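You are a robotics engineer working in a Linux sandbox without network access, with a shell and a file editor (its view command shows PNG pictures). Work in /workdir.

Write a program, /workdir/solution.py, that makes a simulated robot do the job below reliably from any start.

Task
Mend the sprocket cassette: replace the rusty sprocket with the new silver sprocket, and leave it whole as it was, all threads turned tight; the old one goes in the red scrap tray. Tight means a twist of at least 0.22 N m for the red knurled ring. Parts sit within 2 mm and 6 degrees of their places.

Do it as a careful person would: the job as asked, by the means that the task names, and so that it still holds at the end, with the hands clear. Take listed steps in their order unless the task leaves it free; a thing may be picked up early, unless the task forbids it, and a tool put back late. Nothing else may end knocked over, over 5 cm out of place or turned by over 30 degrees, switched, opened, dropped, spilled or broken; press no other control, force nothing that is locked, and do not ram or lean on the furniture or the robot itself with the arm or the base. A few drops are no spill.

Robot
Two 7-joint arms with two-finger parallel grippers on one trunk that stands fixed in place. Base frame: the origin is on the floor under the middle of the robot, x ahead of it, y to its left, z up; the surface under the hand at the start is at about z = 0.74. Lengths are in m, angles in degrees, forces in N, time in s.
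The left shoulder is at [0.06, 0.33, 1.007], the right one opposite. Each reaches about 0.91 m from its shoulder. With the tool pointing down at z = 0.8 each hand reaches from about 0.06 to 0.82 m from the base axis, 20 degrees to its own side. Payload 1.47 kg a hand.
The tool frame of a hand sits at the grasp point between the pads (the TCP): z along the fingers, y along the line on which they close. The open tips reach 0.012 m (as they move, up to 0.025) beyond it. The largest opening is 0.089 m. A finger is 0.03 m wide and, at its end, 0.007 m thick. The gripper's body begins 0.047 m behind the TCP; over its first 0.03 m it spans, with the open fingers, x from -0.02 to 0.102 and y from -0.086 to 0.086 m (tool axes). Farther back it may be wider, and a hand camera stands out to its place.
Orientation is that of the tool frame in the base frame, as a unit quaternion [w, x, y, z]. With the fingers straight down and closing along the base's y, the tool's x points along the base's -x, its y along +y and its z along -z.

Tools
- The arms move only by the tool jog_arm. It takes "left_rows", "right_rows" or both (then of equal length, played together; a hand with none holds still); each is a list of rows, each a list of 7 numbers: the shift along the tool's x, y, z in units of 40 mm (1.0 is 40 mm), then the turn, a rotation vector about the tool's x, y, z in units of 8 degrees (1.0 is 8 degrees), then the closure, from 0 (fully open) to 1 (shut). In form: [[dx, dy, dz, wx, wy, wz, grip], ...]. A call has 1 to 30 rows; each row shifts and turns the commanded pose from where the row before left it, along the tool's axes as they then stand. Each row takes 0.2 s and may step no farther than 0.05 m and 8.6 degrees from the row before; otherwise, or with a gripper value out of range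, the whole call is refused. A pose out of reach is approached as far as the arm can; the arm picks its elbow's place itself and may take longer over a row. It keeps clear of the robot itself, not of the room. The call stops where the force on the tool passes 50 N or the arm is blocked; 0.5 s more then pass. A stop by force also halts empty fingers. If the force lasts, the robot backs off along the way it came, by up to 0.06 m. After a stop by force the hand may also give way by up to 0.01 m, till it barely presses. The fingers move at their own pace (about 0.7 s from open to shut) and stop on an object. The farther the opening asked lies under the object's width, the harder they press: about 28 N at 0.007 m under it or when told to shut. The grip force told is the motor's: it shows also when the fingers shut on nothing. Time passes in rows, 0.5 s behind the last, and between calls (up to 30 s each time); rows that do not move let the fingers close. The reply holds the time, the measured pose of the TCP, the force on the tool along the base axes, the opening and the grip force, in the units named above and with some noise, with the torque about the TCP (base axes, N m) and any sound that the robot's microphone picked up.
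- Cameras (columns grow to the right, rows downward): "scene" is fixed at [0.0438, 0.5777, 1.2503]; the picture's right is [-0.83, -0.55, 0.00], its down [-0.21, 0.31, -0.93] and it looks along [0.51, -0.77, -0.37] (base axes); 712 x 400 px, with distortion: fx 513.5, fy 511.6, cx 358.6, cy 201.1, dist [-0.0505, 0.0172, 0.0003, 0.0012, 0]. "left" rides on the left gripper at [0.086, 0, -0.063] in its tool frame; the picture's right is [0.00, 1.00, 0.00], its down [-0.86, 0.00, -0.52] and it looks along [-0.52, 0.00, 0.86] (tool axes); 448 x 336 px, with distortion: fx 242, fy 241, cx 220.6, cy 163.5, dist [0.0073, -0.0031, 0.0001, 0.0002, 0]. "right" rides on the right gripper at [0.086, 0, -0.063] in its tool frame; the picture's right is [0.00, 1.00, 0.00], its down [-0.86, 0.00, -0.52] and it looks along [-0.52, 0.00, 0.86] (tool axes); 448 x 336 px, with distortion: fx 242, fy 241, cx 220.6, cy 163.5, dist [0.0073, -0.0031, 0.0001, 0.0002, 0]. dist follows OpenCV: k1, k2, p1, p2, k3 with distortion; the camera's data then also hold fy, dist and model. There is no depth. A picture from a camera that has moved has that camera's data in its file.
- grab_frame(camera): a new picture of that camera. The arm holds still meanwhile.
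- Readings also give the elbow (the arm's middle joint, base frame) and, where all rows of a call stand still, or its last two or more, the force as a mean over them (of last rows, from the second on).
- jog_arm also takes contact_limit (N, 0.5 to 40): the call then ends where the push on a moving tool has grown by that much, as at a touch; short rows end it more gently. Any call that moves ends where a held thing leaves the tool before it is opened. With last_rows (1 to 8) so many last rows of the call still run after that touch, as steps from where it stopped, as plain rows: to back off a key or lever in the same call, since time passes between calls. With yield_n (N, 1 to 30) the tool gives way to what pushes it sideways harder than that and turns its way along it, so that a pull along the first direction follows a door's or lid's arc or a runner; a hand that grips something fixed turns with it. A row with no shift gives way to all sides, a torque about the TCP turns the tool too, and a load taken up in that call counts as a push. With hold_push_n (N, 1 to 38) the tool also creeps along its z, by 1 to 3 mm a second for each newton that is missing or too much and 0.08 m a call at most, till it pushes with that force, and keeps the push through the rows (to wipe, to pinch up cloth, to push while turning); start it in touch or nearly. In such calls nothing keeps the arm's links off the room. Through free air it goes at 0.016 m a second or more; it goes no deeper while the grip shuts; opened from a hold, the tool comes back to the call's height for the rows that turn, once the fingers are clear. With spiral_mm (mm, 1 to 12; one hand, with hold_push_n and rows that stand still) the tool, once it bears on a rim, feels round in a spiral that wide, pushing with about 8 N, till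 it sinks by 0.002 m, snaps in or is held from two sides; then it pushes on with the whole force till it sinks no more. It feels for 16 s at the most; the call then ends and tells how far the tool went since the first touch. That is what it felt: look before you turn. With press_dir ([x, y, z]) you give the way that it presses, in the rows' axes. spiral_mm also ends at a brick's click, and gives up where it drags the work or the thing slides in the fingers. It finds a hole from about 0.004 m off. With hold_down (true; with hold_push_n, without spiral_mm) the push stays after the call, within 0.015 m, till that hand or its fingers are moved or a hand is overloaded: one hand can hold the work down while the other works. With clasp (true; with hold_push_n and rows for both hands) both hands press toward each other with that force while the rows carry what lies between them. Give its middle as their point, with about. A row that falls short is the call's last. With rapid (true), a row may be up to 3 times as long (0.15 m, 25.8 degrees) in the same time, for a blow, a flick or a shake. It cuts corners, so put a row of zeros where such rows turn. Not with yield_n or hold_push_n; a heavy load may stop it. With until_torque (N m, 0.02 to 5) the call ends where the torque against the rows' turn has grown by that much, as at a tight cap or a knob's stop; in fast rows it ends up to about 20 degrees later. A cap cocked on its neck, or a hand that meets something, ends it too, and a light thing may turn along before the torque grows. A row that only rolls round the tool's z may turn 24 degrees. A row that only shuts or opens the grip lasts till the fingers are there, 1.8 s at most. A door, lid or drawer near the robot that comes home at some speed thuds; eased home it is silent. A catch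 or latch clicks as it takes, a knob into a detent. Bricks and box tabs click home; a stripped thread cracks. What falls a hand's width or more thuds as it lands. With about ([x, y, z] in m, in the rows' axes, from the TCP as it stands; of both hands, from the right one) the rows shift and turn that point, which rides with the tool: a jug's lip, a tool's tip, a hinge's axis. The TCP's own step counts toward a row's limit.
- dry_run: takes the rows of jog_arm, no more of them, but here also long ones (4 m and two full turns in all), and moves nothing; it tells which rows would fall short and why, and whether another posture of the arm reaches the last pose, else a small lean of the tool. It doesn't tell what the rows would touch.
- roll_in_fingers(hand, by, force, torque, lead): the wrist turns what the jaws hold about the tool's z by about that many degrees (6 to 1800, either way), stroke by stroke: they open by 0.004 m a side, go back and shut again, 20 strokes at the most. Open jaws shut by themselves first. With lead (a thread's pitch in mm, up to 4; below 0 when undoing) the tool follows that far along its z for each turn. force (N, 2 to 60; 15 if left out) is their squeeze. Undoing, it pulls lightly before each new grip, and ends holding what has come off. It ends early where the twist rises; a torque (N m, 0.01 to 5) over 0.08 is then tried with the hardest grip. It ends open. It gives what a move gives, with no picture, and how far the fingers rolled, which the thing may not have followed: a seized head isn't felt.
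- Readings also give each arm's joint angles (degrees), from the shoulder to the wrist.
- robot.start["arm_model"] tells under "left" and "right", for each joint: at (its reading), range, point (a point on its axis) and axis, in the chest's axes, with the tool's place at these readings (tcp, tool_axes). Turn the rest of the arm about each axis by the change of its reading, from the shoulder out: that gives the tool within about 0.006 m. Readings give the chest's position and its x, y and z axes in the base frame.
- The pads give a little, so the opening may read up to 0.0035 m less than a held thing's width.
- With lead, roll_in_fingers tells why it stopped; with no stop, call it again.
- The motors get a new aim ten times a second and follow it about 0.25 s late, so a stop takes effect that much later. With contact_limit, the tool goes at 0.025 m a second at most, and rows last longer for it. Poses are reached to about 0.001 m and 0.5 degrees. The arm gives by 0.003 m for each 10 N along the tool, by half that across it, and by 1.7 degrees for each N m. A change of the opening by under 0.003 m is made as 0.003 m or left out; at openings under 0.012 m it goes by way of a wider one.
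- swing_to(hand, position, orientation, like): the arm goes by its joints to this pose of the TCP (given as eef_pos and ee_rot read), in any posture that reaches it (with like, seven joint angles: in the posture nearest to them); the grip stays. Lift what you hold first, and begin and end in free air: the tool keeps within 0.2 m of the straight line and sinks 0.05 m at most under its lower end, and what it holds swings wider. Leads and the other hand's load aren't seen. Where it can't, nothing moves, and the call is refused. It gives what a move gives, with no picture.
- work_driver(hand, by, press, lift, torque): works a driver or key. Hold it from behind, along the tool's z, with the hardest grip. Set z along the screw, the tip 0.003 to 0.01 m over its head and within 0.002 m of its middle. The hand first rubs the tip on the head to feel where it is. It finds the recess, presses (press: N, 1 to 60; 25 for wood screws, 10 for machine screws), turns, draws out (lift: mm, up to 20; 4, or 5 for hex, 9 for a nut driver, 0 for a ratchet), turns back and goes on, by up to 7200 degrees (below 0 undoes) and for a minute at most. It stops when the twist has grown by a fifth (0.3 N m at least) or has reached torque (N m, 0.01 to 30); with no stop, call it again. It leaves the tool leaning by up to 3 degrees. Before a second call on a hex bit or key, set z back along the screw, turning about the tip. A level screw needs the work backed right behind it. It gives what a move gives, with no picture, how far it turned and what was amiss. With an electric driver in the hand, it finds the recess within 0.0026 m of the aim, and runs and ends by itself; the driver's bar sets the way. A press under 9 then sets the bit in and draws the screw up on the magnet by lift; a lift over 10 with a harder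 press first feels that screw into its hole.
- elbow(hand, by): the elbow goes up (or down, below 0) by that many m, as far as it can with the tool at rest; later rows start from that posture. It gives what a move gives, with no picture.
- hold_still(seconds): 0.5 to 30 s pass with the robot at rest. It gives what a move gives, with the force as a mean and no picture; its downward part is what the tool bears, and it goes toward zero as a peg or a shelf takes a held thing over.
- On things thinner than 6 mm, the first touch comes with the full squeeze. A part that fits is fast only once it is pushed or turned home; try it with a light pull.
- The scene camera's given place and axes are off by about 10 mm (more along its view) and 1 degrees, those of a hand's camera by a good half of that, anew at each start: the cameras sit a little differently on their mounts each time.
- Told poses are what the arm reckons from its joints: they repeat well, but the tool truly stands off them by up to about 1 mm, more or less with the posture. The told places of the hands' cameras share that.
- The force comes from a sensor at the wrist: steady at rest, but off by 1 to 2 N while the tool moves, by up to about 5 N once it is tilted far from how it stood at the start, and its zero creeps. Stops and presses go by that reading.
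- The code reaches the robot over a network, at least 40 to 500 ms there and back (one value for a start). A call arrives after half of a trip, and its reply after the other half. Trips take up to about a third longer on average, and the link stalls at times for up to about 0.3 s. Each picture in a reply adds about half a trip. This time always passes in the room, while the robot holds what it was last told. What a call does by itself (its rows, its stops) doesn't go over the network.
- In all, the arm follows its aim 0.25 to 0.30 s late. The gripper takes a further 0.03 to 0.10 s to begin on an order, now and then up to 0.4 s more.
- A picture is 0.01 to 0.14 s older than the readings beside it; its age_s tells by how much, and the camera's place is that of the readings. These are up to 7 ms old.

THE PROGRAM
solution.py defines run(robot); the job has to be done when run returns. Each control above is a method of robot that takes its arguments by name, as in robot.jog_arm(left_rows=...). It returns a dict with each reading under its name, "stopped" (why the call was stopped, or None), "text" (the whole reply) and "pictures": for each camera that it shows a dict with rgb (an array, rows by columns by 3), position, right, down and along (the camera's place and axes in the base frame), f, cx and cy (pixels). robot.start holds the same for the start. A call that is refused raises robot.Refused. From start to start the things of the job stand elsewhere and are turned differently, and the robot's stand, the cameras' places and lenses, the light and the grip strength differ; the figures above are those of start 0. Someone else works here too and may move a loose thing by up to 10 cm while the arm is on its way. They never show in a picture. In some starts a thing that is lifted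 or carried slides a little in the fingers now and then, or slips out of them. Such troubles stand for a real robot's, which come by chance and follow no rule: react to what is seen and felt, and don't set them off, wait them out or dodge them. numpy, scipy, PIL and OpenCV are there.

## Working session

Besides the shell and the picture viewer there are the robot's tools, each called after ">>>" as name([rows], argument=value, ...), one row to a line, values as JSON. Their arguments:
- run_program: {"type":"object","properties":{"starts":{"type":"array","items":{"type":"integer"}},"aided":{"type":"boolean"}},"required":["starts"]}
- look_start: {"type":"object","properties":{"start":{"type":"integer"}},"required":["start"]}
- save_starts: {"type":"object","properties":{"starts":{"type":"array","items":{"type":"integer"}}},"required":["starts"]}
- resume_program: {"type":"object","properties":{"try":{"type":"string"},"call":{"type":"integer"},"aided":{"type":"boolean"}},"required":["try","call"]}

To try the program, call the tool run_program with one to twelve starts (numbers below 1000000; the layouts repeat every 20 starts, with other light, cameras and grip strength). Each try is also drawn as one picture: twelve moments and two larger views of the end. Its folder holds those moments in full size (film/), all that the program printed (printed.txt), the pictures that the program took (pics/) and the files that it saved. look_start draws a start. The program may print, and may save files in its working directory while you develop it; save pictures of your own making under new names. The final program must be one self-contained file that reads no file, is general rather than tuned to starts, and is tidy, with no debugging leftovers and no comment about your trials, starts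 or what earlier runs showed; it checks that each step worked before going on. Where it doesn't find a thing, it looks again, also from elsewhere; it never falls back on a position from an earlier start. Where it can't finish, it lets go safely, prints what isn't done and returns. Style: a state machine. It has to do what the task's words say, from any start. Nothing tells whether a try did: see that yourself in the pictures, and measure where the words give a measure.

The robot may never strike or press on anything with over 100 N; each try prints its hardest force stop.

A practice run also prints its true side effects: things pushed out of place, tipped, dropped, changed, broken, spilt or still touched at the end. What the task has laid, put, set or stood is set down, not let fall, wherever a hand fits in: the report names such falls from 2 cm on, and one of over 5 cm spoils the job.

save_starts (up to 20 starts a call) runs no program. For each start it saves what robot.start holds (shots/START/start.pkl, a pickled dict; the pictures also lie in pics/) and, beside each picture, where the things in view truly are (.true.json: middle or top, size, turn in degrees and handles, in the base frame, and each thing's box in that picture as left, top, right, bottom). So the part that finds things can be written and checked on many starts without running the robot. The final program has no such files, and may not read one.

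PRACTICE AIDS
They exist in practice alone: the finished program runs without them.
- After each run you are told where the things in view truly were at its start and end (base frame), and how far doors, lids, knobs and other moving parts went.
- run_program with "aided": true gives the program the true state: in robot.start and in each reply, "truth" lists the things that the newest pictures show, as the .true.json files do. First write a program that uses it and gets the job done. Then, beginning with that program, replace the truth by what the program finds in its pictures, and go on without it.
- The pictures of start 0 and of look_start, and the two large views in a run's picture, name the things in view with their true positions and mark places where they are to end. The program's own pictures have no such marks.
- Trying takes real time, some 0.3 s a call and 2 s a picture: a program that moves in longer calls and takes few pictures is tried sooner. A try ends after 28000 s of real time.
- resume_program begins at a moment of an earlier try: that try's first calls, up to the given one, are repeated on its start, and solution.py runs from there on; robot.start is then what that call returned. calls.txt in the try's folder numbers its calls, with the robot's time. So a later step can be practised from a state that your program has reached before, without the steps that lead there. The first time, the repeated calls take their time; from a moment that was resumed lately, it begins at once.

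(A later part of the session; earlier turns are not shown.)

```bash
cd /workdir; cat dev/p4_arm.py
```

```text
# ---------------------------------------------------------------- an arm

DOWN = np.diag([-1.0, 1.0, -1.0])
STILL = np.zeros(6)
UPRIGHT = np.zeros(2)
UP = np.array([0.0, 0.0, 1.0])


def tool_axes(yaw, lean=UPRIGHT):
    """The tool pointing down. At yaw 0 it closes along y, with its camera toward the robot."""
    return turn_about([lean[0], lean[1], 0.0]) @ turn_z(yaw) @ DOWN


def yaw_and_lean(axes, near):
    """The reverse of `tool_axes`, with the yaw within half a turn of `near`."""
    hinge = np.cross([0.0, 0.0, -1.0], axes[:, 2])
    sine = np.linalg.norm(hinge)
    lean = hinge / max(sine, 1e-12) * math.degrees(math.atan2(sine, -axes[2, 2]))
    level = turn_about(lean).T @ axes @ DOWN
    return near + wrap(math.degrees(math.atan2(level[1, 0], level[0, 0])) - near), lean[:2]


def fingertips(gap):
    """How far the fingertips reach past the TCP: the fingers swing on 55 mm links."""
    return math.sqrt(0.055 ** 2 - (gap / 2 - 0.009) ** 2) - 0.03


def reach_to(axes, gap, normal):
    """From the TCP to the fingertips: to their middle or, on a slanting face, to the end that meets it first."""
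    slant = axes[:, 0] @ normal
    end = -0.009 * np.sign(slant) if abs(slant) > 0.07 else 0.0
    return axes @ [end, 0, fingertips(gap)] - 0.006 * abs(slant) * normal


def along_fingers(distance):
    """Short steps along the tool's z, which end gently at a touch."""
    count = math.ceil(abs(distance) / 0.002)
    return [[0, 0, distance / count, 0, 0, 0]] * count


class Arm:
    def __init__(self, robot, side):
        self.robot, self.side = robot, side
        self.sign = 1 if side == "left" else -1
        self.shoulder = np.array([0.06, 0.33 * self.sign, 1.007])
        self.opening = WIDE_OPEN
        self.mount = np.zeros(6)    # the camera's error
        self.calibrated = False
        self.wood = None            # the table's tone in this camera
        self.load = None            # the held part
        self.grasp = None           # its pose in the tool frame
        self.depth = 0.0            # how far along the fingers it lay when it was gripped
        self.read(robot.start)
        self.aim, self.aim_axes = self.place, self.axes     # the commanded pose

    def read(self, reply):
        def reading(name):
            return np.array(reply[f"{self.side}_{name}"], float)

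        self.place, self.joints = reading("eef_pos"), reading("joint angles")
        self.axes = Rotation.from_quat(np.roll(reading("ee_rot"), -1)).as_matrix()
        self.yaw = yaw_and_lean(self.axes, self.easy_yaw(self.place) + self.sign * self.joints[6])[0]
        self.gap, self.squeeze = float(reading("finger_gap")), float(reading("finger_force"))
        self.force, self.torque = reading("ft_force"), reading("torque")  #DBG

    def follow(self, reply):
        """Take in the reply to a move, and make sure that the load is still there."""
        self.read(reply)
        log_call(self, reply)  #DBG
        astray = np.linalg.norm(self.aim - self.place) > 0.002 or np.abs(self.aim_axes - self.axes).max() > 0.03
        if reply["stopped"] or astray:
            self.aim, self.aim_axes = self.place, self.axes
        if self.load and self.squeeze < 5:
            raise Lost(f"the {self.load.name} slipped out of the fingers")

    @property
    def lean(self):
        """How the tool is meant to lean: a slight lean is only the arm's give."""
        lean = yaw_and_lean(self.aim_axes, self.yaw)[1]
        return lean if np.linalg.norm(lean) > 4 else UPRIGHT

    def tips(self, gap, normal):
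        return reach_to(tool_axes(self.yaw, self.lean), gap, normal)

    # What it can reach

    def bearing(self, place):
        return math.degrees(math.atan2(place[1] - self.shoulder[1], place[0] - self.shoulder[0]))

    def ceiling(self, place):
        """The highest that the TCP gets over a place, pointing down."""
        out = apart(place, self.shoulder) - 0.076
        return self.shoulder[2] - 0.247 + math.sqrt(max(WRIST_REACH ** 2 - out ** 2, 0.0))

    def nearest(self, place):
        """The place, drawn toward the shoulder till it is in reach."""
        place = np.array(place, float)
        back = at(self.shoulder - place, 0.0) / apart(self.shoulder, place)
        while self.ceiling(place) < place[2]:
            place += 0.001 * back
        return place

    def easy_yaw(self, place):
        """The yaw at which the last joint stands in its middle."""
        return self.bearing(place) + 180 * self.sign

    def yaw_range(self, place):
        return self.easy_yaw(place) - WRIST_ROLL, self.easy_yaw(place) + WRIST_ROLL

    def in_range(self, place, yaw):
        return float(np.clip(yaw, *self.yaw_range(place)))

    # Moves

    def jog(self, steps, **limits):
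        """Play steps of shift (m) and turn (degrees) in the tool's axes. Tells whether it was stopped."""
        closure = min(1.0, max(0.0, 1 - self.opening / WIDE_OPEN))
        for first in range(0, len(steps), 30):
            batch = np.array(steps[first:first + 30], float)
            rows = [[*row, closure] for row in (batch / [0.04, 0.04, 0.04, 8, 8, 8]).tolist()]
            reply = self.robot.jog_arm(**{f"{self.side}_rows": rows}, **limits)
            for step in batch:
                self.aim, self.aim_axes = self.aim + self.aim_axes @ step[:3], self.aim_axes @ turn_about(step[3:])
            self.follow(reply)
            if reply["stopped"]:
                return True
        return False

    def steps(self, place, yaw, stride, lean=None):
        """Steps along a straight line, which dips where it would leave the arm's reach."""
        from_yaw, from_lean = yaw_and_lean(self.aim_axes, self.yaw)
        turn = 0.0 if yaw is None else yaw - from_yaw
        tip = (self.lean if lean is None else lean) - from_lean
        count = max(1, math.ceil((abs(turn) + np.linalg.norm(tip)) / 8.2))
        while True:
            shares = np.linspace(0, 1, count + 1)
            points = self.aim + shares[:, None] * (place - self.aim)
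            points[1:, 2] = [min(point[2], self.ceiling(point) + 0.002) for point in points[1:]]
            if np.linalg.norm(np.diff(points, axis=0), axis=1).max() <= stride or count > 150:
                break
            count += 1
        axes = [tool_axes(from_yaw + share * turn, from_lean + share * tip) for share in shares]
        return [np.r_[a.T @ (q - p), Rotation.from_matrix(a.T @ b).as_rotvec(degrees=True)]
                for p, q, a, b in zip(points, points[1:], axes, axes[1:])]

    def move(self, place, yaw=None, stride=0.04, settle=1, lean=None):
        """Go on a straight line. The hand leans only where room is scarce, so it then stops at a touch."""
        limits = {"contact_limit": 12.0} if self.lean.any() else {}
        stopped = self.jog(self.steps(place, yaw, stride, lean) + [STILL] * settle, **limits)
        over = self.place[2] - min(place[2], self.ceiling(place))
        turned = yaw is None or abs(self.yaw - yaw) < 5
        if stopped or apart(self.place, place) > 0.006 or not -0.02 < over < 0.006 or not turned:
            raise Trouble(f"the {self.side} arm did not get where it was sent")

    def rise(self, z):
        if min(z, self.ceiling(self.place)) > self.place[2] + 0.0015:
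            self.move(at(self.aim, z))

    def wound_up(self):
        """On straight lines the elbow drifts aside and the shoulder's joints wind up."""
        return abs(self.joints[2]) > 25

    def swing(self, place, yaw, z):
        """Rise to z and go by the joints to that height over the place, into the posture with the elbow up."""
        if self.place[2] < z - 0.003:
            self.move(self.nearest(at(self.place, z)))
        place = self.nearest(at(place, max(place[2], z)))
        roll = float(np.clip(yaw - self.easy_yaw(place), -160, 160))
        posture = [-self.sign * self.bearing(place), 0, 0, 120, 0, 80, self.sign * roll]
        try:
            self.swing_to(place, tool_axes(self.easy_yaw(place) + roll), like=posture)
        except self.robot.Refused:
            log("PRINT swing refused", __import__("sys").exc_info()[1])  #DBG
            self.move(place, yaw, lean=UPRIGHT)

    def swing_to(self, place, axes, **posture):
        turn = np.roll(Rotation.from_matrix(axes).as_quat(), 1)
        reply = self.robot.swing_to(hand=self.side, position=place.tolist(), orientation=turn.tolist(), **posture)
        self.aim, self.aim_axes = place, axes
        self.follow(reply)

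    def feel(self, distance, limit=4.0):
        """Go along the fingers till something is met. Tells whether something was."""
        return self.jog(along_fingers(distance), contact_limit=limit)

    def press(self, **search):
        """Push lightly along the fingers, then give way to whatever pushes them sideways."""
        if not self.jog([STILL], hold_push_n=8, **search):
            self.feel(0.002, limit=1.0)

    def twist(self, angle, lift=0.0, stride=23.0, **limits):
        count = max(1, math.ceil(abs(angle) / stride))
        return self.jog([[0, 0, -lift / count, 0, 0, -angle / count]] * count, **limits)

    def turn_tight(self, torque):
        """Turn what is gripped on, and let go of it. Tells whether the wrist has felt that torque."""
        reply = self.robot.roll_in_fingers(hand=self.side, by=90, force=30, torque=torque, lead=1000 * PITCH)
        self.load = None
        self.follow(reply)
        self.opening = self.gap
        return "rose to the torque" in str(reply["stopped"])

    # The fingers

    def open(self, gap=WIDE_OPEN):
        self.load = None
        if gap != self.opening:
            self.opening = gap
            self.jog([STILL])

    def grip(self, part, seen):
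        self.open(part.width - 0.012)
        if abs(self.gap - part.width) > 0.004 or self.squeeze < 8:
            self.open(part.width + 0.012)
            raise Trouble(f"the fingers did not get hold of the {part.name}")
        self.load, self.grasp = part, seen.within(self.place, self.axes)
        self.depth = self.grasp.place[2]

    def held(self):
        """Where the held part is."""
        return self.grasp.carried(self.place, self.axes)

    def touch(self, part, place, yaw=None, slack=0.004, normal=UP):
        """Feel the height of a part's top, expected at `place`, with the fingertips."""
        start = place - self.tips(part.touch_gap, normal) + (slack + 0.002) * normal
        self.rise(start[2])
        self.open(part.touch_gap)
        if apart(self.place, start) > 0.003 or yaw is not None and abs(yaw - self.yaw) > 3:
            self.move(at(start, self.aim[2]), yaw)
        self.jog(self.steps(start, yaw, 0.005) + along_fingers(2 * slack + 0.005), contact_limit=4.0)
        top = place[2] + (self.place + self.tips(self.gap, normal) - place) @ normal
        log("   touch", part.name, "found-expected", (top - place[2]) * 1000)  #DBG
        self.rise(self.place[2] + 0.002)
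        return top

    def take(self, part, seen, less=0.0):
        """From just over a part, put the fingers round it, that much less deep than usual, and grip it."""
        self.open(part.width + 0.012)
        normal = seen.axes[:, 2]
        place = seen.place - self.tips(part.width, normal) - (part.bite - less) * normal
        self.jog(self.steps(place, None, 0.002), contact_limit=5.0)
        if (self.place - place) @ normal > 0.0015:
            raise Trouble(f"the fingers do not get round the {part.name}")
        self.grip(part, seen)

    # The camera

    def look(self, past_load=False):
        reply = self.robot.grab_frame(camera=self.side)
        log_truth(reply)  #DBG
        return self.view(reply["pictures"][self.side], past_load)

    def view(self, picture, past_load=False):
        view = View(picture, self.mount)
        tip = fingertips(self.gap) + 0.0005
        for side in (-1, 1):
            finger = [(x, side * (self.gap / 2 + y), z) for x in (-0.016, 0.016)
                      for y, z in ((-0.0004, tip), (0.009, tip), (-0.0004, -0.03), (0.04, -0.03))]
            view.hide(np.array(finger) @ self.axes.T + self.place, 1 if self.calibrated else 4)
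        if past_load and self.load:
            view.hide(self.load.body(self.held().place))
        return view

    def inspect_load(self, view=None):
        """Measure how the held part sits in the fingers. Tells whether it sits level and at the depth it was taken."""
        part, expected, view = self.load, self.held(), view or self.look()
        seen = part.find(view, expected.place, 0.012, [expected.place[2]], expected, 2.5, 6.0)
        if seen is None:
            log("   in hand", part.name, "NOT SEEN")  #DBG
            return False
        log("   raw z", (seen.place[2] - expected.place[2]) * 1000)  #DBG
        doubt = np.clip(0.8 * (seen.place[2] - expected.place[2]), -0.0008, 0.0008)
        seen = part.orient(view, seen, expected.yaw).at_height(seen.place[2] - doubt, view.eye)
        self.grasp = seen.within(self.place, self.axes)
        log("   in hand", part.name, "offset", self.grasp.place * 1000, "deep", 1000 * (self.depth - self.grasp.place[2]), "moved", (seen.place - expected.place) * 1000, wrap(seen.yaw - expected.yaw), "tilt", seen.tilt, "q", seen.quality, "at", seen.place)  #DBG
        return seen.tilt < 4 and abs(self.grasp.place[2] - self.depth) < 0.0018
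```

```bash
cd /workdir; sed -n 1,420p dev/p5_job.py
```

```text
# ---------------------------------------------------------------- the job

class Repair:
    """A state machine: each state does one step, checks it and returns the next state."""

    def __init__(self, robot):
        self.robot = robot
        self.arms = [Arm(robot, "left"), Arm(robot, "right")]
        self.main = self.arm = None     # the arm that works at the hub; the arm now at work
        self.ring = Ring()
        self.black = Sprocket("black sprocket", "grey", 12, 0.0261, -0.008)
        self.gold = Sprocket("gold sprocket", "gold", 13, 0.0282, -0.013)
        self.rusty = Sprocket("rusty sprocket", "brown", 14, 0.0300, -0.018, WORN_TOOTH)
        self.silver = Sprocket("silver sprocket", "grey", 14, 0.0302, -0.018)
        self.largest = Sprocket("largest sprocket", "grey", 24, 0.0502, -0.0373)
        self.stack = [self.rusty, self.gold, self.black, self.ring]
        self.goal = [self.silver, self.gold, self.black, self.ring]
        self.part = None                # the part that the present step is about
        self.fallen = None              # a part that has slipped out of the fingers
        self.clinging = None            # a sprocket that has brought the next one up with it
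        self.hub, self.top = None, TABLE_Z - TABLE
        self.clues = []                 # (teeth, turn) of the sprockets as they sat on the hub
        self.tray = None                # its middle and the way of its long side
        self.floor = self.bare = None   # a raster on the table, and which of its cells are bare
        self.bad_spots = []             # places where a part could not be laid down
        self.bad_yaws = []              # turns of the hand at which a loose part could not be gripped
        self.scrapped = self.threaded = self.tight = False
        self.visits = Counter()

    def run(self):
        state = self.choose
        while state:
            log_state(self, state)  #DBG
            try:
                state = state()
            except Lost as trouble:
                print(trouble)
                state = self.note_loss
            except (Trouble, ValueError, self.robot.Refused) as trouble:
                print(trouble)
                state = self.recover
            if state not in (None, self.choose, self.give_up):
                self.visits[state.__name__, self.part] += 1
                if self.visits[state.__name__, self.part] > 12:
                    state = self.give_up

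    def attempt(self, state):
        """How often this state has been entered before, for the present part."""
        return self.visits[state.__name__, self.part] - 1

    def choose(self):
        """Decide from what is where on the next step."""
        if not self.clues:
            return self.find_cassette
        if self.tray is None:
            return self.survey
        wanted = self.goal[len(self.stack)] if self.scrapped and len(self.stack) < len(self.goal) else None
        if self.arm.load:
            self.part = self.arm.load
            if self.part is self.rusty:
                return self.scrap if self.reaches(self.arm, self.tray[0]) else self.lay_down
            if self.part.flipped:
                return self.turn_over
            return self.fit if self.part is wanted and self.arm is self.main else self.lay_down
        if self.fallen:
            self.part = self.fallen
            return self.fetch
        if self.rusty in self.stack:
            self.part = self.stack[-1]
            return self.unscrew if self.part is self.ring else self.pull
        if wanted or not self.scrapped:
            self.part = wanted or self.rusty
            return self.fetch
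        self.part = self.ring
        return self.screw_down if not self.threaded else self.tighten if not self.tight else self.finish

    def recover(self):
        """After a failed step, let go of a part that is still on the hub."""
        if self.arm and self.arm.load in self.stack:
            self.arm.open(self.arm.load.width + 0.012)
        return self.choose

    # ------------------------------------------------------------ getting about

    @property
    def table(self):
        return self.top + TABLE

    @property
    def high(self):
        return self.top + OVER_AXLE

    def reaches(self, arm, place):
        return arm.ceiling(place) > self.table + 0.13

    def other(self, arm):
        return self.arms[arm is self.arms[0]]

    def use(self, arm):
        """Let this arm work, with the other out of the way."""
        if arm is not self.arm:
            self.stow(self.other(arm))
            self.arm = arm
        return arm

    def stow(self, arm):
        arm.rise(self.high)
        arm.swing(np.array([0.30, 0.40 * arm.sign, 1.12]), 50 * arm.sign, self.top + SWING)

    def travel(self, place, yaw, lean=UPRIGHT):
        """Go up over the axle's height, across, and down."""
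        arm = self.arm
        if apart(arm.place, place) > 0.02 or abs(arm.yaw - yaw) > 12 or not np.allclose(arm.lean, lean, atol=2):
            arm.rise(self.high)
            if arm.load and arm.wound_up():
                arm.swing(arm.place, arm.yaw, self.top + SWING)
            elif not arm.load and (arm.wound_up() or abs(arm.yaw - yaw) > 100):
                arm.swing(place, yaw, self.top + SWING)
            arm.move(at(place, max(place[2], self.high)), yaw, stride=0.03, lean=lean)
        if abs(arm.place[2] - place[2]) > 0.003 or apart(arm.place, place) > 0.003 or abs(arm.yaw - yaw) > 2:
            arm.move(place, yaw, stride=0.03)

    def clearance(self, place, axes):
        """The room between the cassette and the hand that works down at the table."""
        widest = at(self.hub, self.top + self.largest.seat)
        if place[2] > widest[2]:
            return math.inf
        x, y, _ = (widest - place) @ axes
        wrist = math.hypot(x, y) - 0.053
        fingers = math.hypot(max(abs(x) - 0.025, 0), max(abs(y) - 0.088, 0))
        camera = math.hypot(max(-x, x - 0.125, 0), max(abs(y) - 0.035, 0))
        return min(wrist, fingers, camera) - self.largest.radius

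    def awkwardness(self, place, yaw, lean=UPRIGHT):
        """Low where the hand is clear of the cassette, has its camera on the robot's side and turns little."""
        room = self.clearance(place, tool_axes(yaw, lean))
        return (1000 * max(0, 0.035 - room) + 5000 * max(0, 0.01 - room)
                + 0.03 * abs(wrap(yaw)) + max(0, abs(wrap(yaw)) - 95)
                + (0.04 if self.arm.load else 0.01) * abs(yaw - self.arm.yaw))

    def yaws(self, place):
        low, high = self.arm.yaw_range(place)
        return np.arange(low - 10, high + 10, 2.0)

    def best_yaw(self, place, dislike=lambda yaw: 0):
        return min(self.yaws(place), key=lambda yaw: self.awkwardness(place, yaw) + dislike(yaw))

    def best_grip(self, part, crowded):
        """The hand's yaw and lean for a loose part. It closes in the part's plane, and may tip about that line."""
        seen, normal, options = part.seen, part.seen.axes[:, 2], []
        square = yaw_and_lean(seen.axes @ DOWN, 0.0)[1]
        for turn in {round(part.grip_yaw(seen.yaw, yaw), 3) for yaw in self.yaws(seen.place)}:
            cost = self.unhandy(turn) + 100 * max(crowded(turn) - 0.03, 0) + 30 * abs(tool_axes(turn)[:, 1] @ normal)
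            for tip in np.outer((0, 7, 11, 15, 20, 25, 30), (1, -1)).flat:
                yaw, lean = yaw_and_lean(tool_axes(turn, square) @ turn_about([0, tip, 0]), turn)
                if abs(tip) <= 15 or np.linalg.norm(lean) <= 15:
                    lean = lean if np.linalg.norm(lean) > 5 else UPRIGHT
                    place = seen.place - reach_to(tool_axes(yaw, lean), part.width, normal)
                    options.append((cost + 2.5 * abs(tip) + self.awkwardness(place, yaw, lean), yaw, lean))
        return min(options, key=lambda option: option[0])[1:]

    def over(self, place):
        """Where the hand stands to look at a loose part: above it, but not against the cassette."""
        out = place[:2] - self.hub
        if place[2] < self.top + self.largest.seat:
            out *= max(1.0, 0.115 / np.linalg.norm(out))
        return at(self.hub + out, place[2] + 0.07)

    def lookouts(self, first=None):
        """Views of the table from high up, each from another place."""
        places = [] if first is None else [(min(first[0] - 0.06, self.hub[0] - 0.1), first[1])]
        places += [self.hub + [-back, aside] for back in (0.15, 0.27, 0.0) for aside in (0, 0.17, -0.17)]
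        for x, y in places:
            place = self.arm.nearest((max(x, 0.28), y, self.table + 0.28))
            self.travel(place, self.arm.in_range(place, 0.0))
            yield self.arm.look(past_load=True)

    # ------------------------------------------------------------ finding things

    def first_views(self):
        """What the hands' cameras show at the start; after a failure, new pictures from elsewhere."""
        attempt = self.attempt(self.find_cassette)
        for arm in self.arms:
            if attempt:
                place = (0.25 + 0.08 * (attempt % 3), (0.05 + 0.1 * (attempt % 2)) * arm.sign, self.table + 0.34)
                self.use(arm)
                self.travel(np.array(place), 20 * arm.sign)
                yield arm.look()
            else:
                yield arm.view(self.robot.start["pictures"][arm.side])

    def find_cassette(self):
        """Look for the red ring over a toothed cone, then make sure of it from above."""
        grid = Grid((0.55, 0.0), 0.45, 0.0015)

        def evidence(view):
            red = cv2.dilate(np.maximum(self.ring.match(view, grid, self.top)[0], 0), np.ones((7, 7)))
            teeth = self.largest.match(view, grid, self.top + self.largest.seat)[0]
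            return cv2.dilate(red * (teeth + 0.1), np.ones((11, 11)))

        score = sum(map(evidence, self.first_views()))
        for _ in range(4):
            guess = grid.place(peak(score))
            arm = self.use(min(self.arms, key=lambda a: apart(a.shoulder, guess)))
            place = arm.nearest(at(guess - [0.03, 0], self.table + 0.31))
            self.travel(place, arm.in_range(place, 0.0))
            view = arm.look()
            ring = self.ring.find_roughly(view, guess, self.top)
            if ring and self.largest.under(view, ring):
                log("   guess", guess, "ring", ring.place, ring.quality)  #DBG
                self.hub, self.main = ring.at_height(self.top, view.eye).place[:2], arm
                return self.measure_cassette
            score += evidence(view)
            score[grid.distance(guess) < 0.04] = -np.inf
        raise Trouble("the cassette is not in sight")

    def measure_cassette(self):
        """Look at the cassette from all round, to place both it and the camera, and feel its height."""
        arm, sightings = self.main, []
        arm.open()
        yaws = np.linspace(*arm.yaw_range(self.hub), 4)[::arm.sign]
        for back, z, yaw in [(0.05, 0.09, yaws[0])] + [(0, 0.04, yaw) for yaw in yaws] + [(0.05, 0.065, yaws[3])]:
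            if abs(yaw - arm.yaw) > 45:
                arm.twist(yaw - arm.yaw)
            arm.move(arm.nearest(at(self.hub - [back, 0], self.top + z)), yaw)
            view = arm.look()
            ring = self.ring.find_roughly(view, self.hub, self.top)
            both = ((self.ring, ring), (self.largest, ring and self.largest.under(view, ring)))
            sightings += [(view, part, seen) for part, seen in both if seen]

        def placed(top):
            return calibrate([(view, part, top + part.seat, seen) for view, part, seen in sightings])

        place = at(placed(self.top)[1], self.top)
        self.travel(at(place, self.high), arm.easy_yaw(place))
        top = arm.touch(self.ring, place, slack=0.008)
        arm.rise(self.high)
        if abs(top - self.top) > 0.0075:
            raise Trouble("the ring is not at the height at which it was seen")
        mount, hub, true = placed(top)
        teeth = self.largest.teeth
        turns = np.radians([seen.yaw for (_, part, _), seen in zip(sightings, true) if part is self.largest])
        if len(turns) < 2:
            raise Trouble("the largest sprocket is not in sight")
        self.hub, self.top, arm.mount, arm.calibrated = hub, top, mount, True
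        self.clues.append((teeth, np.degrees(np.angle(np.exp(1j * teeth * turns).sum())) / teeth))
        log("   hub", self.hub * 1000, "top", self.top * 1000, "phase", self.clues[0][1])  #DBG
        return self.choose

    def survey(self):
        """Before anything is taken apart: find the tray, the new sprocket and room to lay things down."""
        self.arm.open()
        tray = None
        for view in self.lookouts():
            self.map_table(view)
            found = find_tray(view, self.hub, self.table)
            if found and (found[2] or not tray):
                tray = found[:2]
            self.silver.seen = self.silver.seen or self.find_loose(self.silver, view, self.hub, 0.4)
            if tray and self.silver.seen and len(self.free_spots([self.main])) >= 3:
                self.tray = tray
                log("   tray", tray, "silver", self.silver.seen.place)  #DBG
                return self.choose
        raise Trouble("the scrap tray, the silver sprocket or room on the table is not in sight")

    def find_loose(self, part, view, around, within):
        """A sighting of a part that lies on the table, on the board, on one of its pegs or aslant."""
        heights = [self.table + part.height, self.top + BOARD + part.height, self.top + PEG_TOP]
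        if part.seen:
            heights = [part.seen.place[2]] + [z for z in heights if abs(z - part.seen.place[2]) > 0.005]
        elif part is self.silver:
            heights.reverse()
        tries = [([z], None, 2.0, 3.0, 0.0) for z in heights]
        tries.append(([part.seen.place[2] if part.seen else self.table + 0.014], part.seen, 6.0, 15.0, 0.15))
        found, best = None, 0.5
        for *how, doubt in tries:
            seen = part.find(view, around, within, *how)
            if seen and seen.quality - doubt > best and any(self.reaches(arm, seen.place) for arm in self.arms):
                found, best = seen, seen.quality - doubt
            if best > 0.7:
                break
        return found

    def map_table(self, view):
        if self.bare is None:
            self.floor = Grid(self.hub - [0.1, 0], 0.4, 0.004)
            self.bare = np.zeros(self.floor.x.shape, bool)
        bare, _, self.arm.wood = bare_table(view, self.floor, self.table, self.arm.wood)
        self.bare |= bare

    def free_spots(self, arms):
        """Places on bare table, in front of the hub and as near to it as the hand has room for."""
        floor = self.floor
        room = cv2.distanceTransform(self.bare.astype(np.uint8), cv2.DIST_L2, 5) * floor.cell
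        usable = (room > 0.05) & (floor.distance(self.hub) > 0.15) & (floor.x > 0.27) & (floor.x < self.hub[0])
        for arm in arms:
            usable &= (floor.distance(arm.shoulder) > 0.3) & (floor.distance(arm.shoulder) < 0.67)
        for part in self.goal + [self.rusty]:
            if part.seen:
                usable &= floor.distance(part.seen.place) > 0.09
        for spot in self.bad_spots:
            usable &= floor.distance(spot) > 0.04
        cost, spots = floor.distance(self.hub) + 4 * np.maximum(0.07 - room, 0), []
        while usable.any() and len(spots) < 3:
            spots.append(floor.place(peak(np.where(usable, -cost, -np.inf))))
            usable &= floor.distance(spots[-1]) > 0.09
        return spots

    def hub_yaw(self):
        """The turn of the splines: of those that the largest sprocket allows, the one that fits the rest."""
        teeth, yaw = self.clues[0]
        return max(yaw + np.arange(teeth) * 360 / teeth,
                   key=lambda turn: sum(math.cos(math.radians(n * (turn - seen))) for n, seen in self.clues))

    def feel_top(self, part, expected=0.0, slack=0.004):
        """How far the top of the stack stands over the seat of this part."""
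        arm = self.use(self.main)
        if arm.load:
            arm.open(part.width + 0.012)
        if apart(arm.place, self.hub) > 0.006:
            self.travel(at(self.hub, self.high), arm.in_range(self.hub, arm.yaw))
        return arm.touch(part, at(self.hub, self.top + part.seat + expected), slack=slack) - self.top - part.seat

    # ------------------------------------------------------------ the ring

    def regrip_ring(self, yaw):
        """Let go of the ring, turn the wrist back and grip it again, just over the black sprocket."""
        arm, ring = self.main, self.ring
        arm.open(ring.width + 0.011)
        if abs(yaw - arm.yaw) > 20:
            arm.twist(yaw - arm.yaw)
        arm.move(at(self.hub, self.top - 0.005 + fingertips(ring.width)), yaw, stride=0.004)
        arm.grip(ring, Sighting(at(self.hub, self.top + RING_FREE), np.eye(3)))

    def unscrew(self):
        """Undo the ring stroke by stroke till it follows a light pull."""
        arm, ring = self.use(self.main), self.ring
        arm.open(ring.width + 0.012)
        self.travel(at(self.hub, self.high), arm.easy_yaw(self.hub))
        risen = self.feel_top(ring, RING_FREE / 2, slack=0.006)
        low, high = arm.yaw_range(self.hub)
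        for stroke in range(12):
            self.regrip_ring(low)
            if stroke == 0:
                arm.twist(45, stride=5)
            arm.twist(high - arm.yaw, PITCH * (high - arm.yaw) / 360)
            risen += PITCH * (high - low) / 360
            if risen > RING_FREE - 0.001:
                arm.grasp = Sighting(at(self.hub, self.top + RING_FREE), np.eye(3)).within(arm.place, arm.axes)
                if not arm.feel(-0.012, limit=6.0):
                    self.stack.remove(ring)
                    arm.rise(self.high + 0.005)
                    arm.inspect_load()
                    return self.lay_down
        arm.open(ring.width + 0.012)
        raise Trouble("the ring does not come off")

    def screw_down(self):
        """Turn the ring on till it meets the sprockets. If it jams or does not catch, take it off again."""
        arm, ring = self.main, self.ring
        over, jams = self.feel_top(ring, RING_FREE / 2, slack=0.006), 0
        low, high = arm.yaw_range(self.hub)
        for stroke in range(14):
            self.regrip_ring(high)
            stopped = arm.twist(low - high, PITCH * (low - high) / 360, until_torque=0.15)
            if stopped or stroke == 2:
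                over = self.feel_top(ring, over / 2, slack=over / 2 + 0.003)
                self.threaded = stopped and over < 0.0008
                if self.threaded:
                    return self.choose
                jams += stopped
                if jams > 1 or not stopped and over > RING_FREE - 0.0007:
                    break
        print("the ring does not run down its thread")
        return self.unscrew

    def tighten(self):
        """Turn the ring on till the wrist feels well more than the twist asked for, and feel that it is down."""
        arm, ring = self.main, self.ring
        if self.attempt(self.tighten):
            self.feel_top(ring)
        self.regrip_ring(arm.easy_yaw(self.hub))
        self.tight = arm.turn_tight(TIGHT * max(1.8 - 0.2 * self.attempt(self.tighten), 1.25))
        if self.feel_top(ring) > 0.0008:
            self.threaded = self.tight = False
        if not self.tight:
            raise Trouble("the ring is not tight yet")
        return self.choose

    # ------------------------------------------------------------ parts off the hub and onto it

    def pull(self):
        """Draw the top sprocket off the hub."""
        arm, part = self.use(self.main), self.part
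        near = arm.in_range(self.hub, 0.0) + (25 + 20 * self.attempt(self.pull)) * arm.sign
        self.travel(at(self.hub, self.high), part.grip_yaw(self.hub_yaw(), near))
        over = self.feel_top(part)
        if not -0.002 < over < 0.004:
            return self.note_loss
        self.lift_off(part, over, twist=self.clinging is part)
        view = arm.look()
        if arm.inspect_load(view) and part.home_yaw is None:
            part.home_yaw = arm.held().yaw
            self.clues += [(part.teeth, part.home_yaw), (SPLINES, part.home_yaw)]
            log("   hub yaw", self.hub_yaw())  #DBG
        view.hide(circle(part.radius - 0.001, -0.001) + arm.held().place)
        if self.stack and not self.seen_seated(self.stack[-1], view):
            self.clinging = part
            self.lower(part, self.top + part.seat)
            self.stack.append(part)
            raise Trouble(f"the {self.stack[-2].name} clings to the {part.name}")
        return self.choose

    def seen_seated(self, part, view):
        seat = Sighting(at(self.hub, self.top + part.seat), np.eye(3))
        return part.coloured(view, seat) or part.find(view, self.hub, 0.004, [seat.place[2]]) is not None

    def lift_off(self, part, over, twist=False):
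        """Grip the top part and draw it up the splines. Where it snags, the hand gives way and goes on.
```

```bash
cd /workdir; sed -n 420,770p dev/p5_job.py
```

```text
        """Grip the top part and draw it up the splines. Where it snags, the hand gives way and goes on.

        A twist, where it is just free and the splines still hold the next sprocket, parts two that cling.
        """
        arm = self.main
        arm.take(part, Sighting(at(self.hub, self.top + part.seat + over), turn_z(self.seat_yaw(part))))
        sunk = max(HUB_RIM - part.seat - over, 0.0)
        clear = arm.place[2] + sunk + 0.008
        if twist:
            arm.feel(-sunk - part.height - 0.0003, limit=15.0)
            for angle in (6, -12, 6):
                arm.twist(angle, stride=3)
        if all(arm.feel(min(arm.place[2] - clear, -0.002), limit=15.0) for _ in range(4)):
            arm.open(part.width + 0.012)
            raise Trouble(f"the {part.name} sticks on the hub")
        self.stack.remove(part)
        arm.rise(self.high)

    def seat_yaw(self, part):
        """The turn that fits the splines and is nearest to how the part sat before."""
        yaw = self.hub_yaw()
        return yaw if part.home_yaw is None else part.home_yaw + wrap(yaw - part.home_yaw, 360 / SPLINES)

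    def fitting_yaw(self, nudge=0.0):
        """The hand's yaw at which the held part fits the splines, if the wrist allows just as it sat before."""
        arm, part = self.main, self.main.load
        if part is self.ring:
            return arm.in_range(self.hub, arm.yaw)
        same = arm.yaw + wrap(self.seat_yaw(part) + nudge - arm.held().yaw)
        skips = sorted(range(-12, 13), key=lambda k: (k % SPLINES != 0, abs(k)))
        return next(yaw for yaw in same + np.array(skips) * 360 / SPLINES if abs(yaw - arm.easy_yaw(self.hub)) < 160)

    def lower(self, part, top):
        """Bring the held part down till its top is at that height. Tells whether it got there."""
        arm = self.main

        def short():
            return arm.held().place[2] - top

        for _ in range(4):
            before = short()
            arm.feel(before + 0.004, limit=3.0)
            log("   lowered", part.name, "short", short() * 1000)  #DBG
            if not 0.001 < short() < before - 0.001:
                break
        if short() > 0.001:
            arm.press()
            log("   pressed", short() * 1000)  #DBG
        if short() > 0.0018:
            arm.press(spiral_mm=4)
            log("   spiralled", short() * 1000, (arm.held().place[:2] - self.hub) * 1000)  #DBG
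        return short() < 0.003 and apart(arm.held().place, self.hub) < 0.004

    def fit(self):
        """Lower the held part onto the hub and let go of it."""
        arm, part = self.main, self.part
        rest = RING_FREE if part is self.ring else part.seat
        entry = RING_FREE if part is self.ring else HUB_RIM + part.height
        for nudge in (0.0, 0.0, 2.9, -2.9):
            self.travel(at(self.hub, self.high + 0.003), self.fitting_yaw())
            if not arm.inspect_load() and self.attempt(self.fit) < 4:
                print(f"the {part.name} has slid in the fingers")
                return self.lay_down
            yaw = self.fitting_yaw(nudge)
            place = at(self.hub, self.top + entry + 0.004) - tool_axes(yaw) @ arm.grasp.place
            arm.move(at(place, arm.aim[2]), yaw)
            arm.move(place, yaw, stride=0.01, settle=3)
            log("   aim error", (arm.place - place) * 1000, arm.yaw - yaw)  #DBG
            if self.lower(part, self.top + rest):
                self.stack.append(part)
                return self.check_seat
            arm.feel(-0.008, limit=15.0)
        print(f"the {part.name} does not go onto the hub")
        return self.lay_down

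    def check_seat(self):
        """Feel and see that the part lies on its seat."""
        arm, part = self.main, self.part
        rest = RING_FREE if part is self.ring else 0.0
        over = self.feel_top(part, rest)
        if abs(over - rest) > 0.0012:
            print(f"the {part.name} does not lie on its seat")
            self.lift_off(part, over)
            return self.lay_down
        arm.rise(self.high)
        arm.open()
        place = at(self.hub, self.top + part.seat + rest)
        seen = part.find(arm.look(), place, 0.012, [place[2]], Sighting(place, turn_z(self.seat_yaw(part))), 2.0, 6.0)
        log("   seated", part.name, seen and ((seen.place - place) * 1000, seen.tilt, seen.quality))  #DBG
        if seen and seen.quality > 0.5 and (apart(seen.place, place) > 0.003 or seen.tilt > 6):
            print(f"the {part.name} lies askew on the hub")
            self.stack.remove(part)
            return self.note_loss
        return self.choose

    # ------------------------------------------------------------ at the table

    def note_loss(self):
        """The part is neither in the hand nor on its seat: it has to be looked for."""
        part = self.part
        self.arm.open()
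        if part in self.stack and part is not self.ring:
            self.stack.remove(part)
        if part not in self.stack:
            self.fallen, part.seen, part.oriented = part, None, False
        self.arm.look()  #DBG
        self.robot.grab_frame(camera="scene")  #DBG
        return self.choose

    def search(self, part):
        """Look for a part that is not where it was: on the hub, if it fell, and all over the table."""
        last = self.arm.place if part.seen is None else part.seen.place
        part.seen, part.oriented = None, False
        if part is self.fallen and self.arm is self.main:
            self.travel(at(self.hub, self.high + 0.01), self.arm.in_range(self.hub, 0.0))
            heights = self.top + np.array([part.seat, HUB_RIM + part.height, RING_FREE + 0.008])
            part.seen = part.find(self.arm.look(), self.hub, 0.025, heights, z_spread=6.0, tilt_spread=10.0)
            log("   on hub", part.seen and (part.seen.place, part.seen.tilt, part.seen.quality))  #DBG
        views = self.lookouts(last)
        while part.seen is None:
            view = next(views, None)
            if view is None:
                raise Trouble(f"the {part.name} is not in sight")
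            part.seen = self.find_loose(part, view, self.hub, 0.45)

    def arm_for(self, part):
        """The arm to pick a part up with: the one that can take it to its goal, if that reaches it."""
        arm = self.main if part is not self.rusty or self.reaches(self.main, self.tray[0]) else self.other(self.main)
        return self.use(arm if self.reaches(arm, part.seen.place) else self.other(arm))

    def unhandy(self, yaw):
        """Speaks against a grip from which the wrist cannot give a sprocket its turn, and against one that failed."""
        arm, part = self.arm, self.part
        cost = sum(20 * math.cos(math.radians(yaw - bad)) ** 4 for bad in self.bad_yaws)
        if arm is self.main and part.oriented and part not in (self.ring, self.rusty):
            cost += 8 * (abs(wrap(yaw + self.seat_yaw(part) - part.seen.yaw - arm.easy_yaw(self.hub))) > 145)
        return cost

    def crowding(self, view, part):
        """Gives, for a yaw of the hand, the share of the ground under the fingers that something else takes."""
        place, patch = part.seen.place, Grid(part.seen.place, 0.065, 0.003)
        view.hide(part.body(place))
        bare, seen, _ = bare_table(view, patch, self.table, self.arm.wood)
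        taken = seen & ~bare & (place[2] < self.table + part.height + 0.008)
        if tray_margin(self.tray, place) > 0.015 and redness(view.plan(patch, self.table)[0])[seen].mean() > 0.3:
            taken = tray_margin(self.tray, patch.points(0.0)) < 0.006
        points = patch.points(0.0)[taken] - at(place, 0.0)

        def share(yaw):
            x, y, _ = np.abs(points @ turn_z(yaw)).T
            return np.sum((x < 0.02) & (y < part.radius + 0.025)) * patch.cell ** 2 / (4 * 0.02 * 0.025)

        return share

    def fetch(self):
        """Pick a loose part up."""
        part = self.part
        self.arm.open()
        if part.seen is None:
            self.search(part)
        arm = self.arm_for(part)
        arm.open()
        if not arm.calibrated:
            self.measure_camera(part)
        self.travel(self.over(part.seen.place), self.best_yaw(part.seen.place, self.unhandy))
        view = arm.look()
        seen = self.find_loose(part, view, part.seen.place, 0.015)
        if seen is None:
            self.search(part)
            return self.choose
        part.seen = part.orient(view, seen, part.seen.yaw if part.oriented else None).levelled()
        part.oriented = True
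        return self.pick_up(part, view)

    def pick_up(self, part, view):
        """Feel the height of the part that this view shows, grip it and lift it."""
        arm, seen, normal = self.arm, part.seen, part.seen.axes[:, 2]
        yaw, lean = self.best_grip(part, self.crowding(view, part))
        log("   seen", part.name, seen.place * 1000, seen.yaw, seen.tilt, seen.quality, "yaw", arm.yaw, yaw, "lean", lean, "room", self.clearance(seen.place - reach_to(tool_axes(yaw, lean), part.width, normal), tool_axes(yaw, lean)))  #DBG
        self.bad_yaws.append(yaw)
        if abs(yaw - arm.yaw) > 25 or lean.any():
            self.travel(self.over(seen.place), yaw, lean)
        top = arm.touch(part, seen.place, yaw, normal=normal)
        if not -0.003 < top - seen.place[2] < 0.0045:
            arm.rise(top + 0.07)
            raise Trouble(f"the {part.name} is not where it was seen")
        part.flipped = not seen.tilt and part.lies_flipped(seen.place[2], top, self.table)
        if part.flipped:
            top = min(top, seen.place[2] + 0.001)       # the fingertips may have felt the collar
        arm.take(part, seen.at_height(top, view.eye), max(0.0, self.table + 0.0008 + part.bite - top))
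        part.seen, self.fallen, self.bad_yaws = None, None, []
        arm.feel(-0.012, limit=15.0)
        arm.rise(top + 0.06)
        if part.flipped:
            return self.choose
        arm.inspect_load()
        return self.lay_down if lean.any() or seen.tilt else self.choose

    def turn_over(self):
        """Hand a part that is upside down to the other arm, which grips it from its other side."""
        giver, taker, part = self.arm, self.other(self.arm), self.part
        giver.rise(self.top + SWING)
        giver.swing_to(np.array(HAND_OVER), tool_axes(-90 * giver.sign, (-90 * giver.sign, 0)))
        held = giver.held()
        top = Sighting(held.place - part.plate * held.axes[:, 2], held.axes @ turn_about([180, 0, 0]))
        axes = giver.axes @ turn_about([180, 0, 0]) @ turn_z(100 * giver.sign)
        try:
            part.flipped = False
            taker.open(part.width + 0.012)
            taker.swing_to(top.place - 0.09 * axes[:, 2], axes)
            taker.move(top.place - (fingertips(part.width) + 0.004) * axes[:, 2], stride=0.02)
            taker.take(part, top)
            self.arm = taker
            giver.open(giver.gap + 0.012)
        finally:
            part.flipped, empty = self.arm is giver, self.other(self.arm)
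            empty.move(empty.aim - 0.08 * empty.axes[:, 2], stride=0.02)
            self.stow(empty)
        taker.swing(taker.place, taker.in_range(taker.place, 0.0), self.top + SWING)
        return self.choose

    def measure_camera(self, part):
        """Calibrate the helping arm's camera on a loose part."""
        arm, sightings, place = self.arm, [], part.seen.place
        low, high = arm.yaw_range(place)
        yaws = np.linspace(max(low, -120), min(high, 120), 3)[::arm.sign]
        for back, z, yaw in [(0.06, 0.2, yaws[0])] + [(0, 0.14, yaw) for yaw in yaws] + [(0.05, 0.16, yaws[2])]:
            self.travel(arm.nearest(place + [-back, 0, z]), yaw)
            view = arm.look()
            seen = part.find_roughly(view, place, place[2])
            sightings += [(view, part, place[2], seen)] if seen else []
        part.seen = None
        arm.mount, axis, true = calibrate(sightings)
        arm.calibrated, part.seen = True, Sighting(at(axis, place[2]), true[0].axes)
        part.oriented = False

    def put(self, floor):
        """Set the held part down on a surface at that height, and draw the hand back."""
        arm, part, above = self.arm, self.arm.load, self.arm.place[2]
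        droop = part.radius * math.sin(math.radians(arm.held().tilt))     # a tilted part meets it that much sooner

        def room():
            return min(arm.held().place[2] - part.height, arm.place[2] - fingertips(arm.gap)) - floor

        arm.move(arm.aim - [0, 0, room() - droop - 0.018], stride=0.02)
        arm.feel(0.028 if droop < 0.004 else 0.02)      # pushed on, it would be levered out of the fingers
        log("   put", part.name, "over floor", room() * 1000, arm.force)  #DBG
        if abs(room() - droop) > 0.007:
            arm.rise(above)
            raise Trouble(f"the {part.name} does not come down where it should")
        seen = arm.held()
        arm.open(part.width + 0.009)
        part.seen, part.oriented = Sighting(at(seen.place, floor + part.height), turn_z(seen.yaw)), True
        arm.move(part.seen.place + [0, 0, 0.07], stride=0.01)

    def lay_down(self):
        """Lay the held part on bare table, where the arm that needs it next can reach it."""
        arm, part = self.arm, self.part
        arms = self.arms if part is self.rusty or arm is not self.main else [arm]
        if not self.free_spots(arms):
            self.bare[:] = False
            for view in self.lookouts():
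                self.map_table(view)
                if self.free_spots(arms):
                    break
            else:
                raise Trouble("there is no room on the table")
        spot = self.free_spots(arms)[0]
        self.travel(at(spot, self.table + 0.125), self.best_yaw(at(spot, self.table)))
        if arm.calibrated:
            arm.inspect_load()
        patch = Grid(spot, 0.045, 0.003)
        bare, seen, _ = bare_table(arm.look(past_load=True), patch, self.table, arm.wood)
        log("   spot", spot, "seen", seen.mean(), "not bare", (seen & ~bare).mean())  #DBG
        self.bad_spots.append(spot)
        if (seen & ~bare & (patch.distance(spot) < 0.045)).mean() > 0.03:
            self.bare[:] = False
            raise Trouble("something lies on the chosen spot")
        self.put(self.table)
        self.bad_spots.pop()
        return self.choose

    def scrap(self):
        """Set the rusty sprocket down in the middle of the tray, and see that the tray's red lies all round it."""
        arm = self.arm
        for height in (0.2, 0.13):
            middle, way = self.tray
            yaw = self.best_yaw(at(middle, self.table), lambda yaw: 6 * math.cos(math.radians(yaw - way)) ** 2)
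            self.travel(at(middle, self.table + height), yaw)
            found = find_tray(arm.look(past_load=True), middle, self.table)
            log("   tray", found)  #DBG
            if found is None:
                found = next(filter(None, (find_tray(v, self.hub, self.table) for v in self.lookouts())), None)
            if found is None:
                raise Trouble("the scrap tray is not in sight")
            if found[2] or apart(found[0], middle) > 0.025 or height > 0.15:
                self.tray = found[:2]
            if apart(self.tray[0], middle) > 0.02 or height > 0.15 and not found[2]:
                raise Trouble("the scrap tray is not where it was")
        arm.move(at(self.tray[0] + arm.place[:2] - arm.held().place[:2], arm.place[2]))
        self.put(self.table + TRAY_FLOOR)
        view, place = arm.look(), self.rusty.seen.place
        (face, ground), _ = view.sample(view.project(np.stack([circle(0.022), circle(0.039, -0.005)]) + place))
        paler = np.median(face[:, 1] / (face[:, 0] + 1)) / np.median(ground[:, 1] / (ground[:, 0] + 1))
        log("   scrapped", paler, (redness(ground) > 0.4).mean())  #DBG
        self.scrapped = paler > 1.15 and (redness(ground) > 0.4).mean() > 0.7
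        if not self.scrapped:
            raise Trouble("the rusty sprocket is not seen in the tray")
        return self.choose

    # ------------------------------------------------------------ the end

    def finish(self):
        self.arm.open()
        self.stow(self.main)
        print("The cassette is mended and the rusty sprocket lies in the scrap tray.")
        return None

    def give_up(self):
        """Set down what is held, take the hand away and tell what is left to do."""
        arm = self.arm or self.arms[0]
        if arm.load and arm.load not in self.stack:
            self.part = arm.load
            if not self.manages(self.lay_down) and arm.load:
                self.manages(self.put, self.table)
        self.manages(arm.open)
        self.manages(self.stow, arm)
        left = ["the rusty sprocket is not in the scrap tray"] * (not self.scrapped)
        left += [f"the {part.name} is not on the hub" for part in self.goal if part not in self.stack]
        left += ["the ring is not tightened"] * (not self.tight)
        print("Not done: " + "; ".join(left or ["the hand is not clear"]) + ".")
        return None

    def manages(self, step, *arguments):
        """Do a step of the retreat. Tells whether it worked."""
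        try:
            step(*arguments)
        except (Trouble, self.robot.Refused) as trouble:
            print(trouble)
            return False
        return True


def run(robot):
    Repair(robot).run()
```

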